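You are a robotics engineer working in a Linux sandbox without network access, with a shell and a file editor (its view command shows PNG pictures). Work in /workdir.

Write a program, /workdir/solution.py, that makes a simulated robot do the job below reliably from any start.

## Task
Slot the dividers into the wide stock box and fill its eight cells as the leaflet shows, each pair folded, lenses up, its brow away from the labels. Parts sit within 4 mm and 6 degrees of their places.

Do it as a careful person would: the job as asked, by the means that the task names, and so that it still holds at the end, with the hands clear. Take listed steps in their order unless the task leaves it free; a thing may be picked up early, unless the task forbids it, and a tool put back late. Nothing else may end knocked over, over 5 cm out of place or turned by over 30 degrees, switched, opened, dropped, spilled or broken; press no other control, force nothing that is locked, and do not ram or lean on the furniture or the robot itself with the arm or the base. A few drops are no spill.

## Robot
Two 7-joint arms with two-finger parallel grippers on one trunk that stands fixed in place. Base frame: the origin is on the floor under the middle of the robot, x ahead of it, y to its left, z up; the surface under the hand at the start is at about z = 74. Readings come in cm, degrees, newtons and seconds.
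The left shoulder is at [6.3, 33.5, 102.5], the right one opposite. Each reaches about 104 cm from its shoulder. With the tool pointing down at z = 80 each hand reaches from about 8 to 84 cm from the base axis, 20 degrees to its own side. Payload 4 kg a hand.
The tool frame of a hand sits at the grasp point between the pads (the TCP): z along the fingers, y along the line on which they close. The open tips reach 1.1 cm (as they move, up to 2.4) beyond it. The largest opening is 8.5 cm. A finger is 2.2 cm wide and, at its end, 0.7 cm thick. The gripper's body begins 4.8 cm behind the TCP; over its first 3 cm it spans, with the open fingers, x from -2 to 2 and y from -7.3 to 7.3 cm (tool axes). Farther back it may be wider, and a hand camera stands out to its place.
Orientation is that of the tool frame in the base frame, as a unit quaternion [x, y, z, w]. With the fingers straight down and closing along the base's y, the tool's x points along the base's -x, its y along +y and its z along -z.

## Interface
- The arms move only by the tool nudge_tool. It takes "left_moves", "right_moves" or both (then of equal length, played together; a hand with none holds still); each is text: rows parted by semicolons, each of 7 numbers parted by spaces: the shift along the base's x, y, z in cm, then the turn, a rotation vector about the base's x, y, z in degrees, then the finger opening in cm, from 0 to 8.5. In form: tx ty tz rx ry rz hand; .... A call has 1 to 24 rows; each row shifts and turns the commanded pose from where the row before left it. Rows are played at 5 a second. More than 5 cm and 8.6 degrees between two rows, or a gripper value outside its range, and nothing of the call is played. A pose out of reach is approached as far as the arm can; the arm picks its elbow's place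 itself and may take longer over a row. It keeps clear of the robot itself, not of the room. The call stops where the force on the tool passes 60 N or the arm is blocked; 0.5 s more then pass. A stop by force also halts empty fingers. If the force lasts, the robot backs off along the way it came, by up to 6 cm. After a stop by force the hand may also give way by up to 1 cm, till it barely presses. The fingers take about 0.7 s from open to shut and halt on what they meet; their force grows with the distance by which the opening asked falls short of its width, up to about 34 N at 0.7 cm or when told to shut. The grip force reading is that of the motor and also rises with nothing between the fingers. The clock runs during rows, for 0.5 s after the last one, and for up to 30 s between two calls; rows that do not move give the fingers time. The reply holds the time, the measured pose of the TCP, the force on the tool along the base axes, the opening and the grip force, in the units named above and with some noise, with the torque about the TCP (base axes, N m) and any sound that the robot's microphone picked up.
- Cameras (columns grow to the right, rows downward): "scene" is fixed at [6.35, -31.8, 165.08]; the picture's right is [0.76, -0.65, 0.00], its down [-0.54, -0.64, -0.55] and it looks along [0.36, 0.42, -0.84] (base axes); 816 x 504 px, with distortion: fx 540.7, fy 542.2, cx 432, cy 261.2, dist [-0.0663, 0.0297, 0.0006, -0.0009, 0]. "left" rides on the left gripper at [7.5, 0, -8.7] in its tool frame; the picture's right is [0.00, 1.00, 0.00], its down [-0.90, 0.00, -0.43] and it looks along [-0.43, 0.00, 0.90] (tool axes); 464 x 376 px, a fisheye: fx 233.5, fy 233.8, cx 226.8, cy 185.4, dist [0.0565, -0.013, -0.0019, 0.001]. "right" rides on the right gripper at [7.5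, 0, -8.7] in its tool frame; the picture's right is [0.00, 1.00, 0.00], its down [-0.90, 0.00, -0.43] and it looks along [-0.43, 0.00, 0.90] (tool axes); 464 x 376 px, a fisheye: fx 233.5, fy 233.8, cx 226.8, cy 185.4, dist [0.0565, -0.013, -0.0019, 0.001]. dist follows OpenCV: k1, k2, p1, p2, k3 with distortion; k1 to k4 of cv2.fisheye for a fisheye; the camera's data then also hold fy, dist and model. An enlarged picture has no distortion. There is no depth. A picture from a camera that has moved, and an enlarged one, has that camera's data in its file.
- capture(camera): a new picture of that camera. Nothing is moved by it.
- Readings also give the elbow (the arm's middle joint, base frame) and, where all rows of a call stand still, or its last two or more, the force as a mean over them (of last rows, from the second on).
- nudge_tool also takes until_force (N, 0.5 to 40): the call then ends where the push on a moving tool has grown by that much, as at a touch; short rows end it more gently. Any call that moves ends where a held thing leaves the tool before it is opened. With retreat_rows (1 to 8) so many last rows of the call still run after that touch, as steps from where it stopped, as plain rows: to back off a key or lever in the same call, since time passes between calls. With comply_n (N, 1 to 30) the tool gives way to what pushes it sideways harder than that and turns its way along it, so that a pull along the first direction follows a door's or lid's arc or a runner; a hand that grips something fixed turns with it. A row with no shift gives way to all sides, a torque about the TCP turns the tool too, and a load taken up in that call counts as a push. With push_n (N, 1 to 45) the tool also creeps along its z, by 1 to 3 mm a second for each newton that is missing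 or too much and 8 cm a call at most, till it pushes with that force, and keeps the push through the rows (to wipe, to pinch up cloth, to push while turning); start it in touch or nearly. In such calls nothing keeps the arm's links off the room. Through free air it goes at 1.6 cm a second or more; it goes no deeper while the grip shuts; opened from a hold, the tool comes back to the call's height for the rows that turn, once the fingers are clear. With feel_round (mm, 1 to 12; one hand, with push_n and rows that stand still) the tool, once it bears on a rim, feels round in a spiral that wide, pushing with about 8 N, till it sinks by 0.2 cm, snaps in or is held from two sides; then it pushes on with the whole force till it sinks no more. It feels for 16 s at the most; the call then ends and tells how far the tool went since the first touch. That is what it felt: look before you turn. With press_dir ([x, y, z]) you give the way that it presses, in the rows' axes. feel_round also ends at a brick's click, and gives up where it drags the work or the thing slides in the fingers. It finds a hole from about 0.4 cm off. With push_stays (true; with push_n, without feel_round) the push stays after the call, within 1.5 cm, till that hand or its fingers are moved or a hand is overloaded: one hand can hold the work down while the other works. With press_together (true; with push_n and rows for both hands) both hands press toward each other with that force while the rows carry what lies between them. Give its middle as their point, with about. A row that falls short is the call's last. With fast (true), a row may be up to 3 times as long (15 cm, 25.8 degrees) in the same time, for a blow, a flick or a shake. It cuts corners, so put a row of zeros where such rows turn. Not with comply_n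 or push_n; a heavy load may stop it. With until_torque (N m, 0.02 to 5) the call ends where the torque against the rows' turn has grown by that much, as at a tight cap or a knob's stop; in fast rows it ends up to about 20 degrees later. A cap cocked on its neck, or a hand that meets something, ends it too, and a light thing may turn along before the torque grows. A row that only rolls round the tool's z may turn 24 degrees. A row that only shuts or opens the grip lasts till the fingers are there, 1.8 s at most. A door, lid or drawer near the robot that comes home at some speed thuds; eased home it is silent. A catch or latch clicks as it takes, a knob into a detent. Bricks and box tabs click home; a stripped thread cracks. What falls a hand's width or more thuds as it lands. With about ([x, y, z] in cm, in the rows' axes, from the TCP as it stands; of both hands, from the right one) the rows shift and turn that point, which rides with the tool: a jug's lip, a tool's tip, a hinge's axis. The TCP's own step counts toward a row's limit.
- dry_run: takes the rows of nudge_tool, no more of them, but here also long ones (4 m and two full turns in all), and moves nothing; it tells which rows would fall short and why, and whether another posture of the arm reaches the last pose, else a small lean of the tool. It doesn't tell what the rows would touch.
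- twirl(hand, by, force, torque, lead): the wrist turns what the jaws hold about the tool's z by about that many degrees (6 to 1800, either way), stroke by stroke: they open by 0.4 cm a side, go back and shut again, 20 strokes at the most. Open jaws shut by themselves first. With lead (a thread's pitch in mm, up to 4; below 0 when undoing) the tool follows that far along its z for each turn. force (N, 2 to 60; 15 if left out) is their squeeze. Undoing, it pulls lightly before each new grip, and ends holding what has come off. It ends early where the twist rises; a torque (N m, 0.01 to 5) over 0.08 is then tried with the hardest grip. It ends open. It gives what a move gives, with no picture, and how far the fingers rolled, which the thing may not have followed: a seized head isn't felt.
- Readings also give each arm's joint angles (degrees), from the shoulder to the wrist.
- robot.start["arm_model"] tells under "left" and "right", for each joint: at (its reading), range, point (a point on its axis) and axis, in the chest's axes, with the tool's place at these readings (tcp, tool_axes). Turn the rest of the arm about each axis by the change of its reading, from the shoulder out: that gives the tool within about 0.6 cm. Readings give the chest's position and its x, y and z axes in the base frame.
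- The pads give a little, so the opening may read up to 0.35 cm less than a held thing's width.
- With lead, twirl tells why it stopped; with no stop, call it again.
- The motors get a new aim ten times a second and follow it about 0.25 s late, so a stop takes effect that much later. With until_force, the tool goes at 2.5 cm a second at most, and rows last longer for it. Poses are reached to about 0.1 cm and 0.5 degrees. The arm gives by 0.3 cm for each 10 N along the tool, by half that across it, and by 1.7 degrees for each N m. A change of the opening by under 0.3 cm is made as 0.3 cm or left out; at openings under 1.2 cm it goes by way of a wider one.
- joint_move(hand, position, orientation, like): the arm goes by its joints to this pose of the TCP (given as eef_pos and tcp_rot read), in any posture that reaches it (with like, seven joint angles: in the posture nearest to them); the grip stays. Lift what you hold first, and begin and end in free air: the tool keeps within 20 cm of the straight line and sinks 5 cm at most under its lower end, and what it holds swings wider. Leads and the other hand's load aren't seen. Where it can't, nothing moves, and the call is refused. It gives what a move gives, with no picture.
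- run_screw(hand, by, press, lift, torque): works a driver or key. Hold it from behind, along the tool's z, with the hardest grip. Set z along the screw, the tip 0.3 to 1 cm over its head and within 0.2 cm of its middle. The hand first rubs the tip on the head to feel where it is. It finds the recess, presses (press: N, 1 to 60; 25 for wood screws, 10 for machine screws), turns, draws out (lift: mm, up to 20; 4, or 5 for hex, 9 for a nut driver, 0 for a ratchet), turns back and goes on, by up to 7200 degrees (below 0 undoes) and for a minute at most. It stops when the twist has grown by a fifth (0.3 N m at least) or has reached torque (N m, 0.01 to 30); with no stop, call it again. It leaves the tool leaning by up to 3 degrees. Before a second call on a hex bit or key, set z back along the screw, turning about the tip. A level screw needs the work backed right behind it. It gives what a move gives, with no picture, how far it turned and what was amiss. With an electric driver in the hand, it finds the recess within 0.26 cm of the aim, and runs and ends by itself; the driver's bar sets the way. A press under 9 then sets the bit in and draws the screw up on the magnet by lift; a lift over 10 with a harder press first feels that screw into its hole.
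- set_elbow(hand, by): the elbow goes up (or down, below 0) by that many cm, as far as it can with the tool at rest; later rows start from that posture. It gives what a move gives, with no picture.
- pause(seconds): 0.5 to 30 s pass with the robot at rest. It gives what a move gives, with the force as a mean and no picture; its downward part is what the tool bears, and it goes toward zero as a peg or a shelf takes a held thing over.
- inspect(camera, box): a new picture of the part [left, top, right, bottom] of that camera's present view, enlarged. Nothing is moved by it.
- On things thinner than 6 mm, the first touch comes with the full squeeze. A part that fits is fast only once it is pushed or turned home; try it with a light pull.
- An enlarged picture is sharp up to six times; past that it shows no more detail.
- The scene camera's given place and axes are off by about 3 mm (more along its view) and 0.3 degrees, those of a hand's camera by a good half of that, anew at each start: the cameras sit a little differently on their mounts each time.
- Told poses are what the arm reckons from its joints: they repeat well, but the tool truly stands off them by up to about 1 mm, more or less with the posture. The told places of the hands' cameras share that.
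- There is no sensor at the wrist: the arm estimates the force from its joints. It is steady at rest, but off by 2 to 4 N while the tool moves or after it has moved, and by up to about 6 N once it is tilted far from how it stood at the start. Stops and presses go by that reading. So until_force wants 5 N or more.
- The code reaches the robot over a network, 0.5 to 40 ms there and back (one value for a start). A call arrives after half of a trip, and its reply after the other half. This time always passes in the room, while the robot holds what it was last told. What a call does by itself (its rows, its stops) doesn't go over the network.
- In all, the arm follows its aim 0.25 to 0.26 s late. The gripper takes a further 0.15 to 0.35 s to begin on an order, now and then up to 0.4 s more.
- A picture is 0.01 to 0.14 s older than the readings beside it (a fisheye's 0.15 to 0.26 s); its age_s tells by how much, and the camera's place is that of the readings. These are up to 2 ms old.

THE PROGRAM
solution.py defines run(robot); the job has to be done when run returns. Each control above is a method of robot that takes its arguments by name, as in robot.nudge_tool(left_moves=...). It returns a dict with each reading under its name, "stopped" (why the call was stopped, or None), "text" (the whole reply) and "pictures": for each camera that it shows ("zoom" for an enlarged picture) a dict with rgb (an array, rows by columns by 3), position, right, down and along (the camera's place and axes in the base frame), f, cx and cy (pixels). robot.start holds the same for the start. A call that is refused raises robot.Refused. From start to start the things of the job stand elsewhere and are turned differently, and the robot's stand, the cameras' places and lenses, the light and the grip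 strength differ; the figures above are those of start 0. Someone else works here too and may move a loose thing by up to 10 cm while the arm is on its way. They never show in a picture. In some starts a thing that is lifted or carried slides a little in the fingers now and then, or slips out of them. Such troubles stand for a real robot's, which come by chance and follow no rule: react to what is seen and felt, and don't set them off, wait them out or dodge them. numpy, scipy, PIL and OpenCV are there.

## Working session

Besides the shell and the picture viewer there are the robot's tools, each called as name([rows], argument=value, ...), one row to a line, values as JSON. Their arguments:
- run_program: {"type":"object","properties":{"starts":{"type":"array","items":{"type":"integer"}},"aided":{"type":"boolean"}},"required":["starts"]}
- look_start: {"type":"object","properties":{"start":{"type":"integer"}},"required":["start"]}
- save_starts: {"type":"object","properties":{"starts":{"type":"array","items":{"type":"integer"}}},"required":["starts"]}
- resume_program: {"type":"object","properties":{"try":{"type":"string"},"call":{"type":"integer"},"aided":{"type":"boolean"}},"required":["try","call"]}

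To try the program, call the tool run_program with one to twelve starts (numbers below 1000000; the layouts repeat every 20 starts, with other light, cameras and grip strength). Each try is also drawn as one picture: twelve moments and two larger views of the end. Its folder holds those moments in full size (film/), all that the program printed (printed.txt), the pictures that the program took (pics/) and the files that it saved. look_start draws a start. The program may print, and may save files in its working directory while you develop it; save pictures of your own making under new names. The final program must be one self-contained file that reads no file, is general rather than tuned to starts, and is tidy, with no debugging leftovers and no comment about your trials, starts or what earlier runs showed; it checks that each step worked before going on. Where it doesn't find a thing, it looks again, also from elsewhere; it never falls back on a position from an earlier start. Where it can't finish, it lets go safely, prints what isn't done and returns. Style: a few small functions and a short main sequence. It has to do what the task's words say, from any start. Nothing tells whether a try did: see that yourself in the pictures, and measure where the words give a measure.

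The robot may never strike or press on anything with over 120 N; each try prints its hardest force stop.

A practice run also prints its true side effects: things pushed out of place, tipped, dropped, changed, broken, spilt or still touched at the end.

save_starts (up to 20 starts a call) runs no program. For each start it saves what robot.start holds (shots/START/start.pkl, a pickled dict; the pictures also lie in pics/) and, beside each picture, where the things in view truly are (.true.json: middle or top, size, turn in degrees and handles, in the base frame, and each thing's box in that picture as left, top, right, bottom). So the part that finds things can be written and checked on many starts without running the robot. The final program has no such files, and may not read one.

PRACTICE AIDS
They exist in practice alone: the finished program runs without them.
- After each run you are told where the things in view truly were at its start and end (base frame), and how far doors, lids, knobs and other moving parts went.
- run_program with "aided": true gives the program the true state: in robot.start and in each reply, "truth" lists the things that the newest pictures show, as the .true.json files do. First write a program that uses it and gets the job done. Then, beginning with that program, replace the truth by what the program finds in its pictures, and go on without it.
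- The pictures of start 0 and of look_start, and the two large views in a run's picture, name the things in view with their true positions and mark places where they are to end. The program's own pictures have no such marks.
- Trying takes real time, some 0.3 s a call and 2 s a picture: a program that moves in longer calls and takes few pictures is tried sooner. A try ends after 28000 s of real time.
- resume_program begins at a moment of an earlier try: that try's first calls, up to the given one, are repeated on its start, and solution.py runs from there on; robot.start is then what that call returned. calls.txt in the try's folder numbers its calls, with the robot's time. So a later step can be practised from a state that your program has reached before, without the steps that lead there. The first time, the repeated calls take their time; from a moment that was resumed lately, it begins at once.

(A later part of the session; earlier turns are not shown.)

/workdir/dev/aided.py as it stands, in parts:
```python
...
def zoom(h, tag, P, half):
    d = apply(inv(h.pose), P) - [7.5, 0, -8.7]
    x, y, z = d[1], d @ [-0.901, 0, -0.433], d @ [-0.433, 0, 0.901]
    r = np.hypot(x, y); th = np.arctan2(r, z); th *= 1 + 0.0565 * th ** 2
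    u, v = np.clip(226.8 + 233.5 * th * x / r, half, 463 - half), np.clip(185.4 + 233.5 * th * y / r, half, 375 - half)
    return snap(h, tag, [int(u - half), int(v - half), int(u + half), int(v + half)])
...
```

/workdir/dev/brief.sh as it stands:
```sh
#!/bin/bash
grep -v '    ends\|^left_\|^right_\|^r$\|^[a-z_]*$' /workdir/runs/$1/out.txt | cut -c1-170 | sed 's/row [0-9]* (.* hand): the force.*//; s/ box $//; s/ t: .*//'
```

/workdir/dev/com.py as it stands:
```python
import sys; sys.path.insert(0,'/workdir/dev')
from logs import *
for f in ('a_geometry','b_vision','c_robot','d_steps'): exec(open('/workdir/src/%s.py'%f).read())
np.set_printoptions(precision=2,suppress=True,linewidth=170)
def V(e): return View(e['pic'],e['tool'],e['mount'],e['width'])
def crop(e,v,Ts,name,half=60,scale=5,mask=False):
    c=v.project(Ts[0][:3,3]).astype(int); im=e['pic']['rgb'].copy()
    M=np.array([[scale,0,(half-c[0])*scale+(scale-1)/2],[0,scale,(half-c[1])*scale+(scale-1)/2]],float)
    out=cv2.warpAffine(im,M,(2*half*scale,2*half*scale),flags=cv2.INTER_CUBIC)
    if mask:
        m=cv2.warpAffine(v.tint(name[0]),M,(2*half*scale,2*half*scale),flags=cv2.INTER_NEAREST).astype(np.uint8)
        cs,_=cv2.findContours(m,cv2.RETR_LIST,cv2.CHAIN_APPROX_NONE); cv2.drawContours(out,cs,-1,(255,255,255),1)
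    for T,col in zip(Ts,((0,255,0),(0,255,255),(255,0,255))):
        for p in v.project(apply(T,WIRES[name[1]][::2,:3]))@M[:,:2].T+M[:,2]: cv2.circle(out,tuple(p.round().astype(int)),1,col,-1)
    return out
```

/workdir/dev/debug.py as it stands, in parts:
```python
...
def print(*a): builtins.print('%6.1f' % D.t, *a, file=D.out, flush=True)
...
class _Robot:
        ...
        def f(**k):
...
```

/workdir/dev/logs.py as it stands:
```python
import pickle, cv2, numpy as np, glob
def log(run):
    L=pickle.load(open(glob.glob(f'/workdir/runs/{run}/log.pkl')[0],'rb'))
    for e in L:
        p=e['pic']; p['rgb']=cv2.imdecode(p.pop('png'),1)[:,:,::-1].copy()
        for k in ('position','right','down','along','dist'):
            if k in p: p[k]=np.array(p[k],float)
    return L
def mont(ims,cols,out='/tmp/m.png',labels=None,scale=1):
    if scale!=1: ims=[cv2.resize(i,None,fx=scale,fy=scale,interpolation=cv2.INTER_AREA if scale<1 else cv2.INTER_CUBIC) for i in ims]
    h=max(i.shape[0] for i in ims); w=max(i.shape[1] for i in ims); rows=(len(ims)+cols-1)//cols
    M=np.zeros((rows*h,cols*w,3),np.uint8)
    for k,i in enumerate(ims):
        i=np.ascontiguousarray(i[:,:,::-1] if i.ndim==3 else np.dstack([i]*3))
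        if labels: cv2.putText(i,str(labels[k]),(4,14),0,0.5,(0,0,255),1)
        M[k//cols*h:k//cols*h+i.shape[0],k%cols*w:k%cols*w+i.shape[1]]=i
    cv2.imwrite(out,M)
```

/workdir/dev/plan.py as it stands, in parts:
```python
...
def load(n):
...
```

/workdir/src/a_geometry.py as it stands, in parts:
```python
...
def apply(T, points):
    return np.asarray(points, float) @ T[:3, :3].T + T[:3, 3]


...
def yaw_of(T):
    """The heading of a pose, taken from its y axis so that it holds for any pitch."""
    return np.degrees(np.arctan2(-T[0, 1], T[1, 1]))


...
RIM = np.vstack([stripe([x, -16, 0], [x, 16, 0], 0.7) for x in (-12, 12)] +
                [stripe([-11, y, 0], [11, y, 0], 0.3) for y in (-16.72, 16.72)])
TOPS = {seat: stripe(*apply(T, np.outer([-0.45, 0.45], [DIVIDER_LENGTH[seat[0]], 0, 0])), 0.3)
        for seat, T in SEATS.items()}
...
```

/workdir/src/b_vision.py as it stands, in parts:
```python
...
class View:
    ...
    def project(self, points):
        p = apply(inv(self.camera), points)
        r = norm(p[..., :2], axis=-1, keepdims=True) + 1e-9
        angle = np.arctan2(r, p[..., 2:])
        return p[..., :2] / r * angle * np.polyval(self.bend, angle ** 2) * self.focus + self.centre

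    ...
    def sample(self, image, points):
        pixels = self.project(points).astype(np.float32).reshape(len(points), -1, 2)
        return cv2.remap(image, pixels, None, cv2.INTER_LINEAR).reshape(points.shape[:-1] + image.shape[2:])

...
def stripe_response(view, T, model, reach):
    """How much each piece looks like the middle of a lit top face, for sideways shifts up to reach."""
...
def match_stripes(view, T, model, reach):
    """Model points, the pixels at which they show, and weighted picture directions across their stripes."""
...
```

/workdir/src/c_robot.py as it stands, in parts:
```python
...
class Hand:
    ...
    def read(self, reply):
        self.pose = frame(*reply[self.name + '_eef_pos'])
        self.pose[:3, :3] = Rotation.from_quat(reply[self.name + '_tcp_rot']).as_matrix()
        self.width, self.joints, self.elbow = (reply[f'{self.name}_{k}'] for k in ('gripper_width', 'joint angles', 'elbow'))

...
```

```bash
cd /workdir; cat > /tmp/a.py <<'E'
exec(open('/workdir/dev/com.py').read())
L=log('022_start94')
ims=[]
for i,j in ((23,24),(25,26)):
    e=L[i]; v=V(e); T=L[j]['box']
    s=2
    im=cv2.resize(e['pic']['rgb'],None,fx=s,fy=s,interpolation=cv2.INTER_CUBIC)
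    tops=np.vstack([RIM,TOPS['brown','left']])
    for p in v.project(apply(T,tops[:,:3])): cv2.circle(im,tuple((p*s+(s-1)/2).round().astype(int)),1,(0,255,0),-1)
    pts,pix,n=match_stripes(v,T,tops,0.3)
    for p in pix: cv2.circle(im,tuple((p*s+(s-1)/2).round().astype(int)),1,(255,0,0),-1)
    ims.append(im)
mont(ims,2)
E
python /tmp/a.py
```

```text
(no output)
```

View /tmp/m.png

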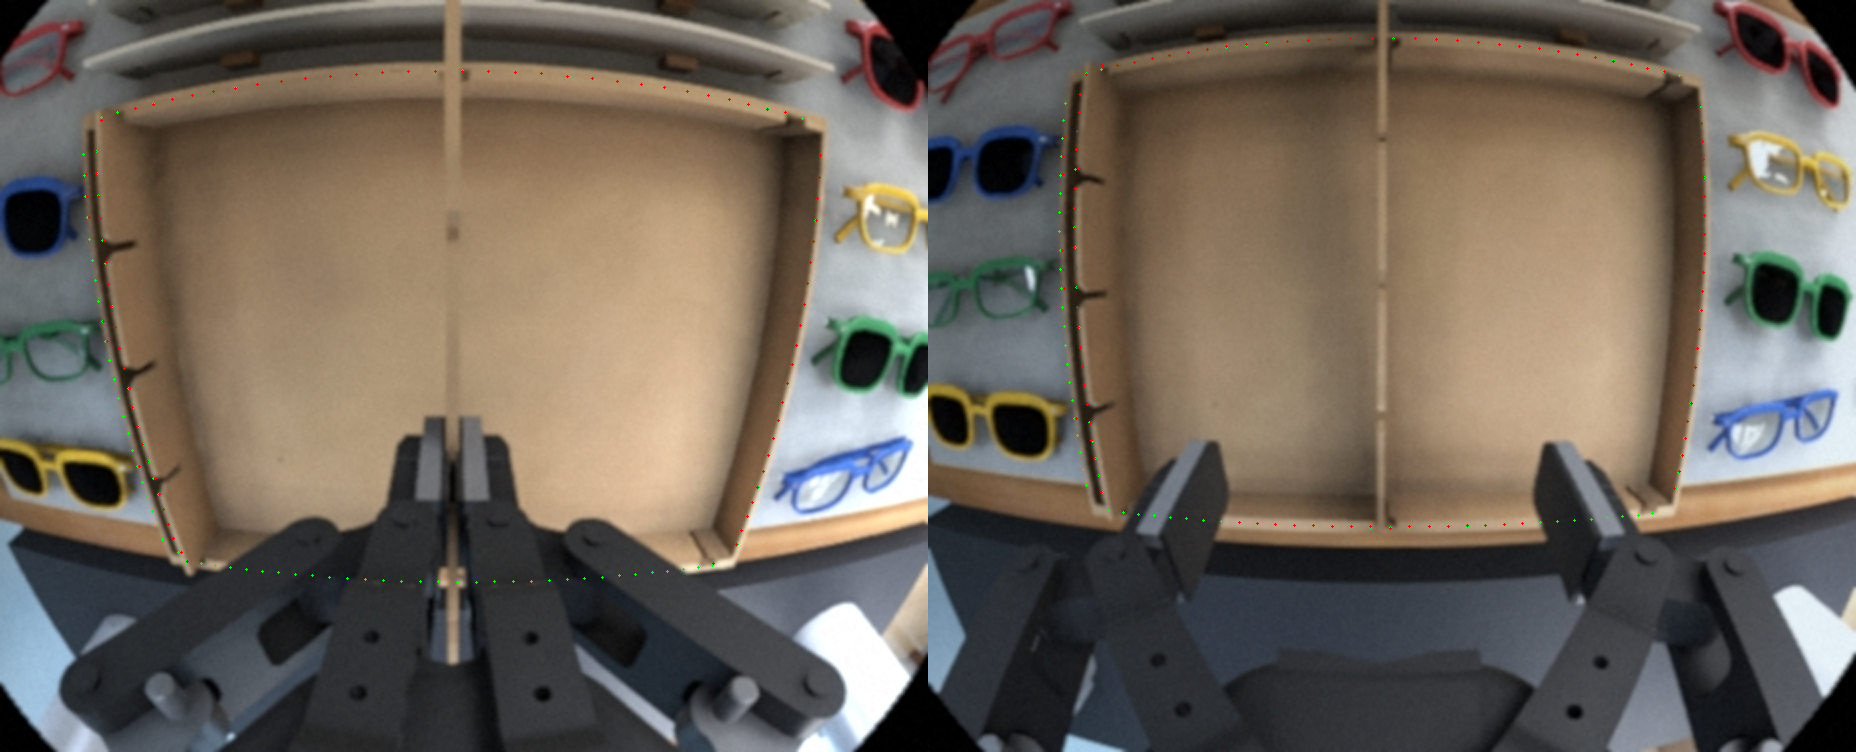

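```bash
cd /workdir; cat > /tmp/a.py <<'E'
exec(open('/workdir/dev/com.py').read())
L=log('022_start94')
ims=[]
def strip(v,T,y0,y1,z,step=0.02):
    x,y=np.meshgrid(np.arange(12.5,-12.5,-0.08),np.arange(y0,y1,-step),indexing='ij')
    im=np.exp(v.sample(v.log,apply(T,np.stack([x,y,0*x+z],-1))))-8
    im=np.clip(im,0,255).astype(np.uint8)
    for yy in ((16.87,16.57,-16.87,-16.57) if z==0 else (15.05,14.75,0.15,-0.15)):
        c=int(round((y0-yy)/step))
        if 0<=c<im.shape[1]: im[::6,c]=(0,255,0)
    return im
for i,j in ((23,24),(25,26),(20,21)):
    e=L[i]; v=V(e); T=L[j]['box']
    ims+= [strip(v,T,18,14,0),strip(v,T,17,13,1.1),strip(v,T,-14.5,-18.5,0)]
    tops=np.vstack([RIM,TOPS['brown','left']])
    r,sh=stripe_response(v,T,tops,0.6)
    for y in (16.72,14.9,-16.72):
        m=abs(tops[:,1]-y)<0.01
        print(i,y,tops[m][0,6:9],np.round(sh[r[m].argmax(1)],2)[::2],np.round(r[m].max(1),2)[::2])
mont(ims,3,scale=1.3)
E
python /tmp/a.py
```

```text
23 16.72 [ 0. -1.  0.] [0.32 0.3  0.38 0.35 0.32 0.4  0.15 0.32 0.32 0.32 0.15] [0.2  0.28 0.32 0.21 0.3  0.35 0.24 0.25 0.28 0.21 0.22]
23 14.9 [ 0. -1.  0.] [ 0.2  -0.5  -0.48 -0.02 -0.52 -0.48 -0.02 -0.02 -0.48 -0.05 -0.05] [0.17 0.26 0.31 0.23 0.27 0.3  0.26 0.27 0.27 0.25 0.26]
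23 -16.72 [ 0. -1.  0.] [-0.1  -0.02  0.   -0.02  0.    0.02 -0.02  0.02  0.    0.02  0.02] [0.27 0.25 0.22 0.23 0.23 0.24 0.22 0.24 0.24 0.23 0.26]
25 16.72 [ 0. -1.  0.] [0.4  0.4  0.43 0.4  0.43 0.38 0.38 0.43 0.4  0.45 0.43] [0.33 0.36 0.34 0.32 0.35 0.32 0.24 0.34 0.31 0.26 0.29]
25 14.9 [ 0. -1.  0.] [-0.08 -0.08 -0.58 -0.05 -0.05 -0.58  0.02 -0.05 -0.58 -0.02  0.  ] [0.36 0.37 0.35 0.33 0.38 0.32 0.3  0.4  0.3  0.3  0.33]
25 -16.72 [ 0. -1.  0.] [-0.02  0.02  0.    0.08  0.    0.02  0.05 -0.02 -0.05  0.02  0.  ] [0.25 0.23 0.21 0.21 0.22 0.21 0.23 0.25 0.26 0.24 0.28]
20 16.72 [ 0. -1.  0.] [0.22 0.   0.02 0.   0.   0.02 0.   0.   0.   0.   0.  ] [0.39 0.32 0.27 0.24 0.29 0.28 0.27 0.29 0.33 0.32 0.43]
20 14.9 [ 0. -1.  0.] [ 0.    0.    0.    0.    0.   -0.02  0.    0.   -0.02  0.    0.  ] [0.38 0.31 0.24 0.37 0.36 0.27 0.34 0.38 0.27 0.45 0.54]
20 -16.72 [ 0. -1.  0.] [-0.3  -0.3  -0.28 -0.25 -0.58 -0.58 -0.58 -0.58 -0.58 -0.58 -0.58] [0.18 0.14 0.13 0.2  0.   0.   0.   0.   0.   0.   0.  ]
```

View /tmp/m.png

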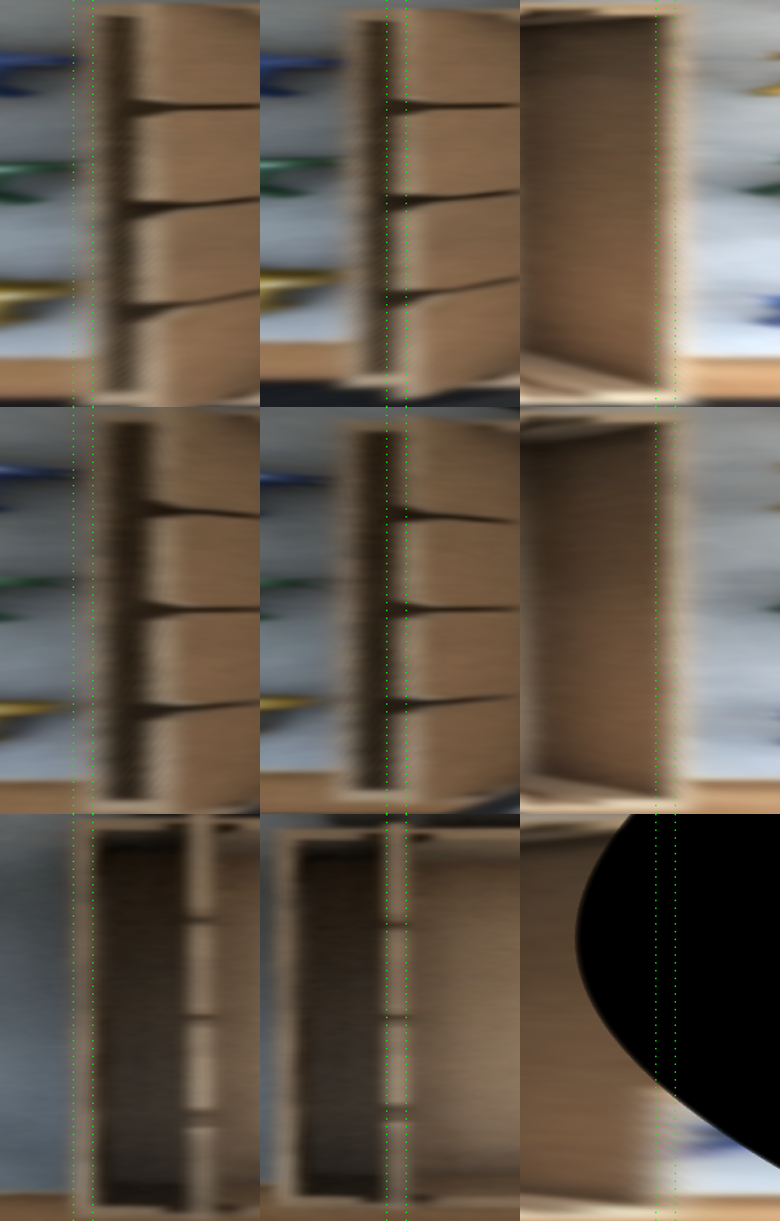

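```bash
cd /workdir; ls runs | head -30; for r in runs/00[1-4]*; do echo $r; ls $r/pics | grep png | tr '\n' ' '; echo; done; cat dev/e1.py | head -60
```

```text
002_start1
003_start3
004_start3
005_start3
006_start3
007_start3
008_start3
009_start3
010_start0
010_start1
010_start4
011_start0
012_start0
012_start1
013_start10
013_start11
013_start15
013_start16
013_start17
013_start18
013_start19
013_start2
013_start4
013_start5
013_start6
013_start7
014_start0
014_start11
014_start17
014_start2
runs/002_start1
000_left.png 000_right.png 000_scene.png 
runs/003_start3
000_left.png 000_right.png 000_scene.png 001_zoom.png 002_zoom.png 003_zoom.png 004_zoom.png 005_zoom.png 006_zoom.png 
runs/004_start3
000_left.png 000_right.png 000_scene.png 003_zoom.png 006_right.png 007_zoom.png 008_right.png 009_zoom.png 010_right.png 011_zoom.png 013_right.png 014_zoom.png 015_right.png 016_zoom.png 017_right.png 018_zoom.png 021_right.png 022_zoom.png 023_right.png 024_zoom.png 025_right.png 
def T(h,name):
    r=h.robot.capture(camera=h.name)
    l=[t for t in r.get('truth',[]) if name in t['name']]
    print('   T',[(t['name'][:9],t['centre'],t.get('yaw'),t.get('tilt'),t.get('foot_top_z')) for t in r.get('truth',[]) if name in t['name'] or 'wide' in t['name'] or 'brown' in t['name']])
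    return l[0] if l else None
def run(robot):
    L=Arm(robot,'left'); R=Arm(robot,'right')
    bx,by=35.45,-1.3
    R.go([bx+2.95,by+10,86],ori(180),1.4)
    for name,xx,yaw,cx,cy,lean in [('red sun',52.3,-4,-8.85,7.45,0),('green sun',35.7,-6,2.95,7.45,12),('yellow read',44.1,2,-2.95,-7.45,12)]:
        G=Rot.from_euler('z',yaw,degrees=True); Rg=Rot.from_euler('x',lean,degrees=True)*ori(180)
        off=np.array([-1.3,3.4,0.3 if lean==0 else -0.1])-Rg.apply([0,0,2.0])
        c=np.array([xx,-28.1,76.2]); ax=(G*Rg).apply([0,0,1]); p=c+G.apply(off)
        R.go(p+[0,0,8],G*Rg,5.7);R.go(p-3*ax,G*Rg)
        R.go(p,G*Rg,step=1,until_force=6); zoom(R,c+[0,3,1],110); T(R,name)
        R.go(grip=0); R.go(); zoom(R,c+[0,3,1],110); T(R,name)
        R.go(p+[0,0,7],G*Rg,step=2); t=T(R,name)
        if R.w<4: R.go(grip=6); continue
        c=np.array([bx+cx,by+cy,76.6]); p=c+off
        R.go(p+[0,0,6.6],Rg); t=T(R,name)
        p[:2]+=c[:2]-t['centre'][:2]
        R.go(p+[0,0,6.6],Rg)
        r=R.go(p,Rg,step=1,until_force=6); T(R,name)
        R.go(grip=R.w+0.5);R.go(); T(R,name);zoom(R,c+[0,3,1],110)
        R.go(R.p-Rg.apply([0,0,7]),step=2); T(R,name)
    R.look([bx,by,77],30,180,20); zoom(R,[bx,by,77],140)
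```

```bash
cd /workdir; for s in 71 62; do echo "### $s"; dev/brief.sh 021_start$s | grep -v 'plan' | cut -c1-130; done
```

```text
### 71
  24.9 box [55.26 14.18 78.45] 0.1 
  28.6 calibrated [55.59 13.77 78.28] -0.0 [0.09 0.07 -0.12 -0.04]
  36.8 calibrated [55.53 13.82 78.27] -0.0 [0.03 0.12 -0.13 -0.01]
  58.0 survey 10
  58.0 == brown divider left call 37
  64.7   divider at [2.62 -38.54 0.70] yaw -0.2 pitch -0.0 from rough [-1.38 -0.04 0.00] err [-0.17 0.04 0.16] true top 79.1 tilt 
  74.6   SPOIL (0, -0.25, 0.8)
  79.0     stop call 49 right [48.91, 28.37, 82.1] F [1.6, 0.4, 0.0] w 0.32 
  91.9   divider at [0.16 14.89 0.69] yaw 0.0 pitch 0.2 from rough [0.00 -0.05 -0.46] err [-0.19 -0.04 0.54] true top 79.5 tilt 0
  91.9 == brown divider middle call 57
  98.2   divider at [2.39 -41.63 0.71] yaw -0.7 pitch -0.0 from rough [-1.34 0.04 0.03] err [-0.22 -0.05 0.13] true top 79.1 tilt 
 107.5   SPOIL (0, -0.3, 0.7)
 125.4   divider at [0.44 -0.22 0.69] yaw 0.2 pitch -0.0 from rough [0.00 0.05 -0.47] err [-0.37 -0.03 0.49] true top 79.5 tilt 0 
 125.4 == brown divider right call 77
 132.5   divider at [2.38 -45.26 0.71] yaw -1.2 pitch -0.0 from rough [-0.32 0.13 0.09] err [-0.14 -0.03 0.08] true top 79.1 tilt 
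 141.4   SPOIL (-0.25, 0.2, -0.9)
 145.2     stop call 90 right [54.1, -1.61, 82.45] F [0.1, 0.7, 2.3] w 0.32 
 146.3     stop call 91 right [54.12, -1.52, 82.49] F [-1.9, -0.5, 2.0] w 0.32 
 146.3     feel left 2.27 w 0.32
 146.3 right brown divider: it did not go down
 153.7     stop call 94 right [57.65, -31.69, 80.11] F [-1.7, -1.0, 0.5] w 0.28 
 154.8     stop call 95 right [57.6, -31.69, 80.11] F [-1.6, -0.5, 0.9] w 0.28 
 154.8     feel left 0.72 w 0.28
 165.8   divider at [3.14 -44.94 0.71] yaw -0.1 pitch 0.0 from rough [-0.04 -0.05 0.08] err [-0.20 0.02 0.00] true top 79.1 tilt 0
 185.6   divider at [0.11 -14.89 0.92] yaw -0.1 pitch 0.1 from rough [0.00 -0.18 -0.19] err [-0.27 0.00 0.23] true top 79.5 tilt 0
 185.6 == white divider near call 117
 197.3   divider at [15.42 0.47 0.70] yaw -89.6 pitch -0.0 from rough [2.35 -0.15 -0.11] err [-0.12 -0.04 0.16] true top 79.1 tilt
 205.7   SPOIL (-0.35, 0, 0.4)
 210.4     feel left 0.21 w 0.32
 216.5   divider at [-6.00 -0.09 1.05] yaw -89.8 pitch -0.0 from rough [0.00 0.21 0.05] err [-0.03 -0.16 0.14] true top 79.5 tilt 
 216.5 == white divider middle call 136
 220.6   divider at [18.63 0.44 0.70] yaw -89.8 pitch -0.0 from rough [0.47 -0.01 -0.04] err [-0.16 -0.09 0.09] true top 79.1 tilt
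 229.1   SPOIL (0, -0.45, 0)
 233.9     feel left 0.18 w 0.28
 239.9   divider at [0.03 -0.01 1.15] yaw -90.0 pitch -0.0 from rough [0.00 0.15 0.05] err [-0.07 -0.17 0.05] true top 79.5 tilt 0
 239.9 == white divider far call 154
 243.8   divider at [21.81 0.89 0.69] yaw -90.0 pitch -0.0 from rough [-0.40 -0.15 -0.05] err [-0.19 -0.05 0.09] true top 79.1 til
 252.4   SPOIL (0.2, 0.3, 0.6)
 263.6   divider at [6.00 -0.13 1.20] yaw -89.9 pitch -0.0 from rough [-0.00 0.16 -0.03] err [-0.16 -0.13 0.04] true top 79.5 tilt
 263.6 TIME CAP
 263.6 real 338 cpu 13 calls 172 pics 50 elbow 31
### 62
  20.2     joint_move right [15 7 -14 102 8 61 -32] -> [15 7 -14 102 8 61 -32]
  24.9 box [35.75 4.09 78.04] 0.1 
  28.2 calibrated [35.46 3.83 78.31] 0.1 [-0.04 0.13 -0.09 0.10]
  36.3 calibrated [35.60 3.84 78.30] 0.1 [0.10 0.14 -0.10 0.10]
  57.5 survey 10
  57.5 == brown divider left call 37
  64.8   divider at [2.53 -38.53 0.70] yaw -0.4 pitch -0.0 from rough [0.03 0.07 0.00] err [-0.13 -0.01 0.13] true top 79.1 tilt 0
  74.8   SPOIL (0, -0.25, 0.8)
  85.9   divider at [0.18 14.91 0.63] yaw 0.1 pitch -0.0 from rough [0.00 0.28 -0.43] err [-0.17 -0.01 0.52] true top 79.5 tilt 0
  85.9 == brown divider middle call 55
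  91.6   divider at [2.31 -41.97 0.70] yaw -0.6 pitch -0.0 from rough [-2.98 0.03 0.07] err [-0.02 -0.06 0.06] true top 79.1 tilt 
 101.0   SPOIL (0, -0.3, 0.7)
 106.2     stop call 67 right [35.07, 3.66, 79.88] F [0.9, 0.0, 2.4] w 0.29 
 106.2     feel left 0.18 w 0.29
 112.7   divider at [0.09 -0.03 0.82] yaw 0.1 pitch -0.1 from rough [-0.00 0.10 -0.30] err [-0.09 -0.13 0.35] true top 79.5 tilt 0
 112.7 == brown divider right call 73
 117.9   divider at [2.11 -45.50 0.71] yaw -0.9 pitch -0.0 from rough [-0.07 0.17 0.06] err [-0.03 -0.00 0.07] true top 79.1 tilt 
 124.4     stop call 81 right [37.79, -41.68, 87.27] F [0.5, 0.6, -0.1] w 0.0 row 5 (right hand): the held thing left the tool; th
 124.4 right brown divider: the right hand was stopped on its way
 135.6   divider at [2.01 -45.52 0.71] yaw -1.2 pitch -0.0 from rough [-0.08 0.01 0.09] err [-0.05 -0.02 -0.02] true top 79.1 tilt
 144.7   SPOIL (0.25, 0.2, -0.9)
 148.6     stop call 97 right [34.8, -10.97, 82.94] F [1.4, 1.8, 2.6] w 0.29 
 149.6     stop call 98 right [34.85, -11.02, 82.91] F [1.1, -0.2, 1.3] w 0.32 
 149.6     feel left 2.44 w 0.32
 149.6 right brown divider: it did not go down
 157.1     stop call 101 right [37.75, -41.75, 80.31] F [0.6, 0.1, 2.4] w 0.29 
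 158.1     stop call 102 right [37.79, -41.71, 80.27] F [0.8, 0.0, 1.5] w 0.29 
 158.1     feel left 0.68 w 0.29
 169.6   divider at [3.97 -44.86 0.71] yaw 0.9 pitch -0.0 from rough [0.21 0.05 -0.06] err [-0.06 0.03 0.05] true top 79.1 tilt 0
 195.5   divider at [0.09 -14.89 0.98] yaw -0.3 pitch -0.1 from rough [-0.00 0.05 -0.28] err [-0.15 0.07 0.18] true top 79.5 tilt 
 195.5 == white divider near call 125
 204.3   divider at [15.25 0.56 0.70] yaw -88.9 pitch -0.0 from rough [-1.15 -0.01 0.04] err [-0.01 -0.03 0.01] true top 79.1 tilt
 206.7     set_elbow left [-13 49 -62 93 38 56 34] -> [9 35 -20 94 -1 47 67]
 215.3   SPOIL (-0.35, 0, 0.4)
 219.9     stop call 138 left [28.65, 5.85, 81.44] F [-0.8, 0.9, 1.7] w 0.29 
 221.1     feel left 0.20 w 0.32
 228.9   divider at [-6.02 0.04 1.32] yaw -89.9 pitch 0.1 from rough [0.00 0.01 0.19] err [0.09 -0.05 -0.12] true top 79.5 tilt 0 
 228.9 == white divider middle call 145
 231.4     box support 0.58 locate_divider 43
 233.4   divider at [18.66 0.71 0.70] yaw -88.9 pitch -0.0 from rough [0.73 -0.09 -0.05] err [0.04 -0.14 0.10] true top 79.1 tilt 
 242.1   SPOIL (0, -0.45, 0)
 246.9     feel left 0.20 w 0.29
 255.0   divider at [0.02 0.00 1.27] yaw -89.9 pitch -0.1 from rough [0.00 0.02 0.14] err [0.07 -0.08 -0.06] true top 79.5 tilt 0 
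 255.0 == white divider far call 163
 257.1     box support 0.39 locate_divider 48
 259.1   divider at [21.71 1.34 0.70] yaw -89.0 pitch -0.0 from rough [0.61 -0.14 -0.06] err [0.18 -0.09 0.12] true top 79.1 tilt 
 266.9   SPOIL (0.2, 0.3, 0.6)
 271.7     feel left 0.15 w 0.29
 279.2   divider at [5.94 0.21 1.13] yaw -89.9 pitch 0.0 from rough [-0.00 -0.01 0.02] err [0.34 -0.05 0.05] true top 79.5 tilt 0 
 279.2 TIME CAP
 279.2 real 350 cpu 13 calls 181 pics 53 elbow 38
```

```bash
cd /workdir; python - <<'E'
import cv2,glob,sys
sys.path.insert(0,'dev')
from logs import *
fs=sorted(glob.glob('runs/004_start3/pics/*zoom.png'))+sorted(glob.glob('runs/005_start3/pics/*zoom.png'))
print(len(fs))
ims=[cv2.resize(cv2.imread(f)[:,:,::-1],(300,240)) for f in fs[:24]]
mont(ims,6,labels=[f[5:8]+f[-13:-9] for f in fs[:24]])
E
```

```text
32
```

View /tmp/m.png

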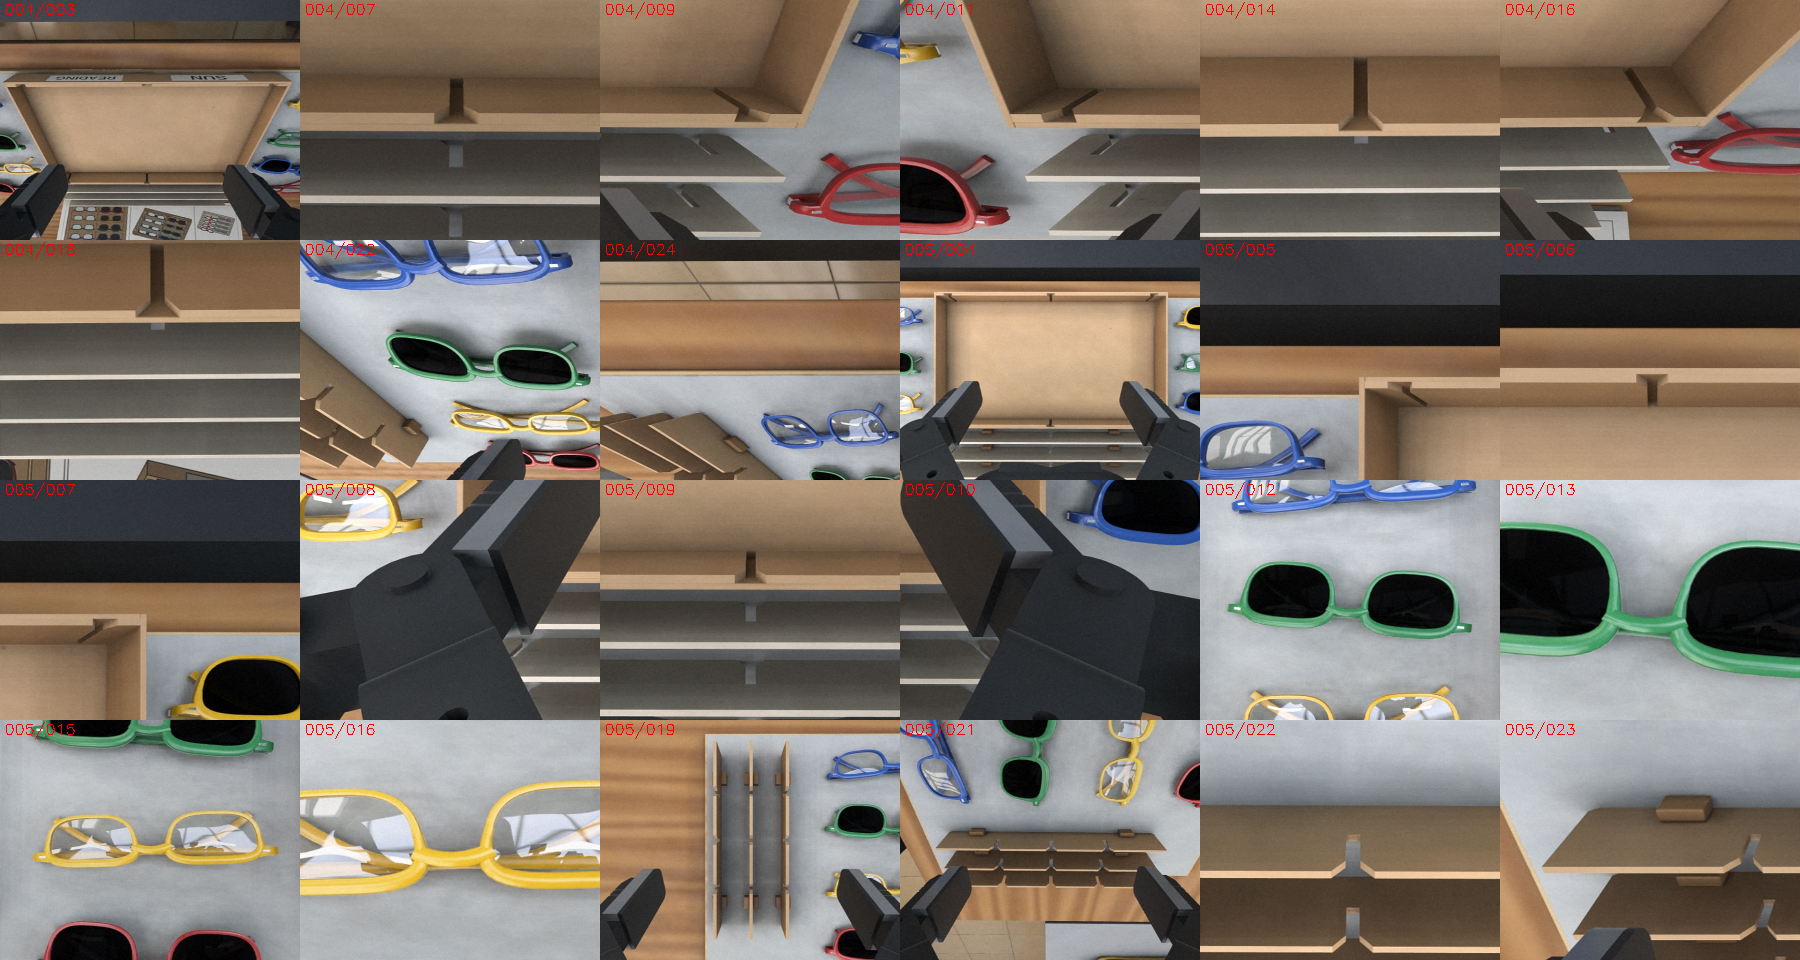

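```bash
cd /workdir; cat runs/004_start3/pics/014_zoom.json; echo; python - <<'E'
import cv2,json,numpy as np,sys
sys.path.insert(0,'dev')
from logs import *
c=json.load(open('runs/004_start3/pics/014_zoom.json')); im=cv2.imread('runs/004_start3/pics/014_zoom.png')[:,:,::-1]
print(im.shape)
P=np.array(c['position']);R=np.array([c['right'],c['down'],c['along']])
def proj(p):
    q=(p-P)@R.T; return q[...,:2]/q[...,2:]*c['f']+[c['cx']-.5,c['cy']-.5]
bx,by=35.45,-1.3
y,z=np.meshgrid(np.arange(2,-2,-0.008),np.arange(79,75,-0.008))
px=proj(np.stack([bx+11.65+0*y,by+y,z],-1)).astype(np.float32)
o=cv2.remap(np.ascontiguousarray(im),px,None,cv2.INTER_CUBIC)
for k in range(0,500,25): o[k,::5]=(0,255,0) if k%125==0 else (0,90,0); o[::5,k]=(0,255,0) if k%125==0 else (0,90,0)
mont([im,o],2)
E
```

```text
{"position": [28.48, -1.25, 93.04], "right": [-0.0015, 1.0, 0.0031], "down": [0.6305, -0.0015, 0.7762], "along": [0.7762, 0.0031, -0.6305], "f": 1371.6, "cx": 242.5, "cy": 225.2, "age_s": 0.22}
(464, 464, 3)
```

View /tmp/m.png

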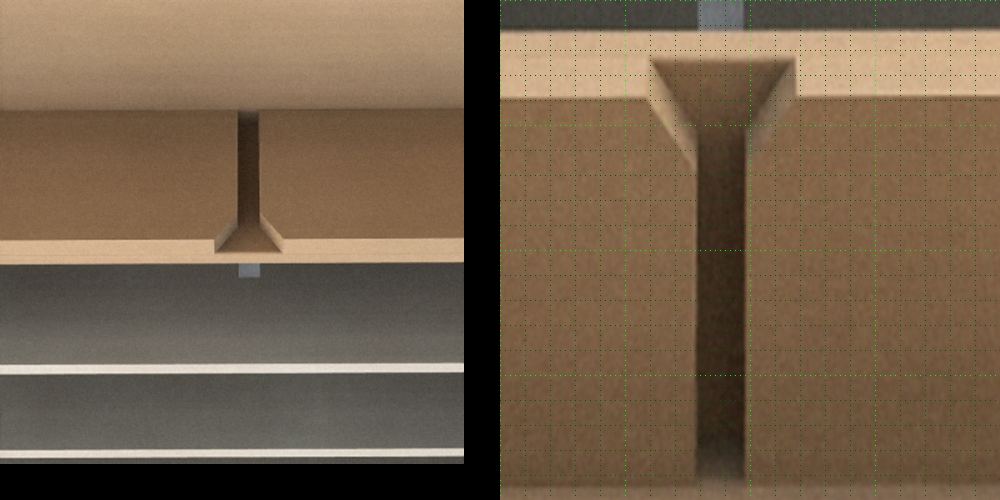

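```bash
cd /workdir; cat > dev/t37.py <<'E'
import pickle,glob,sys,numpy as np
exec(open('/workdir/src/a_geometry.py').read())
np.set_printoptions(precision=2,suppress=True,linewidth=170)
for f in sorted(sum([glob.glob('/workdir/runs/%s_*/log.pkl'%r) for r in sys.argv[1:]],[])):
    L=pickle.load(open(f,'rb')); out={}
    for e,n in zip(L,L[1:]):
        tb=[t for t in e['truth'] if t['name']=='wide stock box']
        if not tb or e.get('support',0)<0.8 or e['tag'] in('find_box','calibrate','survey'): continue
        T=n['box']; c=tb[0]['centre']
        out.setdefault((e['tag'],e['hand']),[]).append([T[0,3]-c[0],T[1,3]-c[1],T[2,3]-78.4,yaw_of(T)])
    print(f.split('/')[-2])
    for k,v in sorted(out.items()):
        if k[0] in('insert_divider','set_pair_down','locate_pair'):
            v=np.array(v); print('   %-15s %-5s n%2d'%(k[0],k[1],len(v)),'mean',v.mean(0)[:3],'sd',v.std(0)[:3],'max',abs(v).max(0)[:2])
E
python dev/t37.py 019 022
```

```text
019_start60
   insert_divider  left  n 3 mean [ 0.   -0.01 -0.1 ] sd [0.02 0.02 0.  ] max [0.04 0.03]
   insert_divider  right n 1 mean [ 0.11  0.13 -0.11] sd [0. 0. 0.] max [0.11 0.13]
   locate_pair     left  n 4 mean [ 0.02  0.01 -0.07] sd [0.01 0.03 0.02] max [0.04 0.05]
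   locate_pair     right n 1 mean [ 0.03  0.01 -0.08] sd [0. 0. 0.] max [0.03 0.01]
019_start63
   insert_divider  left  n 3 mean [ 0.06 -0.04 -0.06] sd [0.02 0.03 0.02] max [0.08 0.08]
   insert_divider  right n 1 mean [ 0.02  0.13 -0.04] sd [0. 0. 0.] max [0.02 0.13]
   locate_pair     left  n 2 mean [ 0.01 -0.01 -0.05] sd [0.06 0.01 0.  ] max [0.07 0.02]
   locate_pair     right n 1 mean [ 0.02 -0.13 -0.03] sd [0. 0. 0.] max [0.02 0.13]
019_start68
   insert_divider  left  n 3 mean [-0.1  -0.04 -0.08] sd [0.04 0.03 0.01] max [0.15 0.08]
   insert_divider  right n 1 mean [-0.01  0.14 -0.01] sd [0. 0. 0.] max [0.01 0.14]
   locate_pair     left  n 1 mean [ 0.04 -0.03  0.03] sd [0. 0. 0.] max [0.04 0.03]
   locate_pair     right n 3 mean [-0.08  0.05 -0.06] sd [0.06 0.05 0.02] max [0.14 0.11]
019_start69
   insert_divider  right n 4 mean [ 0.05  0.08 -0.08] sd [0.03 0.04 0.02] max [0.08 0.12]
   locate_pair     right n 1 mean [ 0.06  0.08 -0.04] sd [0. 0. 0.] max [0.06 0.08]
019_start71
   insert_divider  right n 1 mean [ 0.15  0.1  -0.11] sd [0. 0. 0.] max [0.15 0.1 ]
019_start77
   insert_divider  right n 4 mean [ 0.    0.08 -0.09] sd [0.02 0.05 0.02] max [0.03 0.15]
   locate_pair     left  n 2 mean [-0.03 -0.01 -0.08] sd [0.01 0.01 0.02] max [0.04 0.02]
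   locate_pair     right n 1 mean [ 0.06 -0.06 -0.01] sd [0. 0. 0.] max [0.06 0.06]
022_start80
   insert_divider  left  n 3 mean [ 0.22 -0.04  0.02] sd [0.03 0.06 0.02] max [0.25 0.13]
   insert_divider  right n 1 mean [ 0.13  0.16 -0.14] sd [0. 0. 0.] max [0.13 0.16]
   locate_pair     left  n 2 mean [0.31 0.01 0.03] sd [0.   0.02 0.04] max [0.31 0.03]
   locate_pair     right n 1 mean [-0.01  0.02 -0.15] sd [0. 0. 0.] max [0.01 0.02]
022_start91
   insert_divider  left  n 3 mean [-0.01  0.01 -0.12] sd [0.03 0.03 0.06] max [0.05 0.04]
   insert_divider  right n 1 mean [ 0.07  0.09 -0.19] sd [0. 0. 0.] max [0.07 0.09]
   locate_pair     left  n 2 mean [ 0.13  0.02 -0.02] sd [0.02 0.   0.01] max [0.15 0.02]
   locate_pair     right n 1 mean [ 0.01  0.07 -0.12] sd [0. 0. 0.] max [0.01 0.07]
022_start92
   insert_divider  left  n 3 mean [ 0.01 -0.02 -0.12] sd [0.02 0.04 0.05] max [0.04 0.07]
   insert_divider  right n 1 mean [ 0.06  0.05 -0.08] sd [0. 0. 0.] max [0.06 0.05]
   locate_pair     left  n 1 mean [ 0.05  0.   -0.01] sd [0. 0. 0.] max [0.05 0.  ]
   locate_pair     right n 1 mean [ 0.03 -0.01  0.02] sd [0. 0. 0.] max [0.03 0.01]
022_start93
   insert_divider  right n 4 mean [ 0.01  0.04 -0.02] sd [0.07 0.08 0.03] max [0.1  0.11]
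   locate_pair     left  n 2 mean [ 0.12 -0.07  0.03] sd [0.   0.03 0.02] max [0.13 0.1 ]
   locate_pair     right n 1 mean [0.14 0.07 0.07] sd [0. 0. 0.] max [0.14 0.07]
022_start94
   insert_divider  right n 2 mean [ 0.08  0.26 -0.  ] sd [0.01 0.02 0.02] max [0.08 0.28]
022_start97
   insert_divider  right n 5 mean [-0.01  0.08 -0.01] sd [0.08 0.08 0.08] max [0.14 0.22]
   locate_pair     left  n 1 mean [-0.05  0.05  0.02] sd [0. 0. 0.] max [0.05 0.05]
   locate_pair     right n 1 mean [ 0.   -0.08  0.1 ] sd [0. 0. 0.] max [0.   0.08]
```

```bash
cd /workdir; sed -n 1,60p runs/022_start92/out.txt | cut -c1-150; sed -n 10,40p runs/022_start97/out.txt | cut -c1-150; head -70 runs/022_start94/calls.txt | tail -12 | cut -c1-150
```

```text
  20.3     joint_move right [15 7 -14 102 8 61 -32] -> [15 7 -14 102 8 61 -32]
  25.1 box [40.51 3.78 78.03] 0.2 
  28.6 calibrated [40.60 3.83 78.31] 0.2 [0.10 0.13 -0.09 0.19]
  36.7 calibrated [40.44 3.76 78.27] 0.1 [-0.06 0.06 -0.13 0.10]
  57.8 survey 10
  57.8 == brown divider left call 37
  57.8   plan right yaw 0 grasp [-0.21 0.00 0.39]
  65.3     ends [-0.00 0.34 -0.00 0.15] True
  65.3   divider at [2.61 -38.50 0.70] yaw 0.1 pitch -0.0 from rough [-0.79 -0.00 0.00] err [-0.16 -0.01 0.15] true top 79.1 tilt 0 box 
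  80.5     stop call 49 right [40.32, 18.78, 80.3] F [-0.1, -1.6, 0.5] w 0.28 row 13 (right hand): the force on the tool changed by as much as was ask
  80.5     feel left 0.18 w 0.28
  83.6   plan right yaw 0 grasp [-0.62 0.00 0.32]
  85.2     SHORT right [34.06 22.65 89.36] [32.97 23.30 89.51] [81 64 14 38 18 94 -68] [72 81 70 104 -80]
  87.8   divider at [0.17 14.95 0.68] yaw 0.0 pitch -0.0 from rough [0.00 0.10 -0.35] err [-0.28 0.00 0.47] true top 79.5 tilt 0 box 
  87.8     ends [0.05 -0.42 0.06 -0.42] True
  87.8 == brown divider middle call 56
  87.8   plan right yaw 0 grasp [-0.21 0.00 0.39]
  93.5     ends [-0.00 -0.10 -0.00 -0.00] True
  93.5   divider at [2.19 -42.07 0.70] yaw -0.2 pitch -0.0 from rough [-2.31 -0.01 0.10] err [-0.06 0.01 0.05] true top 79.1 tilt 0 box 
 108.3     stop call 68 right [40.1, 3.93, 79.81] F [0.2, -0.2, 0.9] w 0.28 row 13 (right hand): the force on the tool changed by as much as was asked
 108.3     feel left 0.23 w 0.28
 111.4   plan right yaw 0 grasp [-0.62 0.00 0.32]
 114.7   divider at [0.07 -0.05 0.64] yaw 0.1 pitch -0.0 from rough [0.00 0.09 -0.39] err [-0.16 -0.04 0.47] true top 79.5 tilt 0 box [0.18 0.19 -0.01
 114.7     ends [-0.08 -0.46 -0.02 -0.46] True
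 114.7 == brown divider right call 74
 114.7   plan right yaw 0 grasp [-0.21 0.00 0.39]
 120.0     ends [-0.00 0.10 -0.00 0.10] True
 120.0   divider at [2.40 -45.82 0.70] yaw -0.3 pitch -0.0 from rough [-0.17 0.09 0.14] err [-0.11 0.00 0.01] true top 79.1 tilt 0 box 
 133.8     stop call 86 right [40.01, -11.01, 81.12] F [-0.7, 0.7, -0.1] w 0.32 row 13 (right hand): the force on the tool changed by as much as was a
 134.8     stop call 87 right [40.03, -11.0, 81.07] F [-1.1, -0.3, 0.4] w 0.32 row 1 (right hand): the force on the tool changed by as much as was ask
 134.8     feel left 0.72 w 0.32
 137.8   plan right yaw 0 grasp [-0.21 0.00 0.39]
 146.3   divider at [0.28 -14.83 2.04] yaw 0.0 pitch -3.4 from rough [0.00 0.03 0.85] err [-0.14 -0.05 0.28] true top 81.8 tilt 6 box 
 146.3     ends [0.07 0.23 0.07 1.64] False
 146.3     ends [0.07 0.23 0.07 1.64] True
 150.6     feel left 0.26 w 0.0
 150.6   pressed
 150.6   plan left yaw 0 grasp [-0.62 0.00 0.32]
 155.4   divider at [-0.14 -14.91 0.80] yaw -0.1 pitch -0.0 from rough [0.00 0.02 -0.25] err [0.22 -0.00 0.36] true top 79.5 tilt 0 box 
 155.4     ends [-0.00 -0.30 -0.03 -0.30] True
 155.4 == white divider near call 101
 155.4   plan left yaw 180 grasp [-2.82 0.00 0.32]
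 164.5     ends [0.00 -0.45 0.00 -0.05] True
 164.5   divider at [14.98 -0.30 0.70] yaw -90.1 pitch 0.0 from rough [-1.61 0.25 0.06] err [0.01 0.01 0.01] true top 79.1 tilt 0 box [0.01 0.04 -0.01
 166.8     set_elbow left [-7 48 -51 84 28 56 45] -> [12 39 -14 85 -5 52 70]
 173.4     stop call 110 left [55.03, 6.5, 87.17] F [-0.3, 1.5, -0.6] w 0.0 row 5 (left hand): the held thing left the tool; the commanded pose is now
 173.4 near white divider: the left hand was stopped on its way
 179.2   plan left yaw 180 grasp [-2.82 0.00 0.32]
 185.0     ends [-0.00 -0.50 -0.00 -0.10] True
 185.0   divider at [14.95 -0.39 0.70] yaw -90.0 pitch -0.0 from rough [0.01 0.03 0.03] err [-0.00 -0.02 -0.03] true top 79.1 tilt 0 box [0.06 0.14 0.
 198.9     stop call 126 left [34.19, 6.68, 79.91] F [-1.1, 0.4, -0.3] w 0.28 row 13 (left hand): the force on the tool changed by as much as was aske
 198.9     feel left 0.34 w 0.28
 202.2   plan left yaw 180 grasp [-2.82 0.00 0.32]
 206.9   divider at [-5.89 0.05 1.34] yaw -89.8 pitch 0.7 from rough [-0.00 -0.01 0.12] err [-0.02 -0.03 -0.00] true top 79.5 tilt 0 box [0.01 -0.03 -
 206.9     ends [-0.07 0.05 0.04 0.43] True
 206.9 == white divider middle call 132
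 206.9   plan left yaw 180 grasp [-2.82 0.00 0.32]
 211.0     ends [-0.00 -0.30 -0.00 -0.20] True
 211.0   divider at [18.19 -0.36 0.70] yaw -90.0 pitch -0.0 from rough [-0.29 -0.03 -0.18] err [-0.09 -0.11 0.24] true top 79.1 tilt 0 box 
 227.3   plan left yaw 180 grasp [-2.82 0.00 0.32]
  82.0   plan right yaw 0 grasp [-0.62 0.00 0.32]
  90.3   divider at [0.16 14.91 0.71] yaw -0.0 pitch 0.1 from rough [-0.00 0.10 -0.33] err [-0.19 0.01 0.45] true top 79.5 tilt 0 box 
  90.3     ends [0.01 -0.37 0.00 -0.41] True
  90.3 == brown divider middle call 56
  90.3   plan right yaw 0 grasp [-0.21 0.00 0.39]
  96.3     ends [0.00 -0.41 0.00 -0.25] True
  96.3   divider at [2.41 -42.17 0.70] yaw -0.4 pitch -0.0 from rough [-0.64 -0.02 0.06] err [-0.08 0.07 0.06] true top 79.1 tilt 0 box 
 109.9     stop call 69 right [45.13, -0.94, 82.39] F [1.4, -0.2, -0.5] w 0.27 row 11 (right hand): the force on the tool changed by as much as was as
 111.0     stop call 70 right [45.22, -0.84, 82.37] F [1.9, 0.4, -0.9] w 0.3 row 3 (right hand): the force on the tool changed by as much as was asked
 111.0     feel left 2.55 w 0.3
 111.0 middle brown divider: it did not go down
 125.2   plan right yaw 0 grasp [-0.21 0.00 0.39]
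 130.0     ends [0.00 -0.05 0.00 -0.20] True
 130.0   divider at [2.66 -42.43 0.71] yaw -0.0 pitch -0.0 from rough [0.02 -0.00 0.03] err [-0.00 0.07 0.03] true top 79.1 tilt 0 box 
 144.6     stop call 89 right [45.06, -0.88, 79.89] F [1.9, -0.5, 3.1] w 0.27 row 13 (right hand): the force on the tool changed by as much as was ask
 144.6     feel left 0.17 w 0.27
 148.2   plan right yaw 0 grasp [-0.62 0.00 0.32]
 151.3   divider at [0.14 -0.01 1.05] yaw 0.1 pitch 0.2 from rough [0.00 -0.01 -0.00] err [-0.18 -0.04 0.01] true top 79.5 tilt 0 box [0.04 0.04 0.04 
 151.3     ends [-0.03 -0.00 0.02 -0.10] True
 151.3 == brown divider right call 95
 151.3   plan right yaw 0 grasp [-0.21 0.00 0.39]
 156.3     ends [0.00 -0.45 0.00 -0.05] True
 156.3   divider at [2.94 -45.90 0.70] yaw 0.2 pitch -0.0 from rough [-1.88 -0.01 0.16] err [-0.04 0.06 -0.04] true top 79.1 tilt 0 box 
 173.1   plan right yaw 0 grasp [-0.21 0.00 0.39]
 176.9     set_elbow right [-47 22 -53 133 -29 20 20] -> [-22 15 -21 134 -53 29 44]
 179.1   divider at [0.11 -14.88 1.10] yaw 0.1 pitch -0.0 from rough [0.00 -0.07 -0.08] err [-0.12 -0.01 0.03] true top 79.5 tilt 0 box 
 179.1     ends [0.00 -0.00 0.04 0.00] True
 179.1 == white divider near call 114
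 179.1   plan right yaw 0 grasp [-2.82 0.00 0.32]
 188.8     ends [0.00 -0.19 -0.00 0.34] True
 188.8   divider at [15.01 -0.49 0.70] yaw 90.5 pitch -0.0 from rough [2.36 0.07 -0.01] err [0.06 -0.05 0.04] true top 79.1 tilt 0 box 
59 92.6 s capture
60 94.2 s nudge_tool
61 96.0 s nudge_tool
62 97.6 s nudge_tool
63 99.1 s nudge_tool
64 102.1 s nudge_tool
65 102.1 s capture
66 103.2 s nudge_tool
67 106.2 s nudge_tool
68 107.5 s nudge_tool
69 108.9 s nudge_tool
70 110.4 s nudge_tool
```

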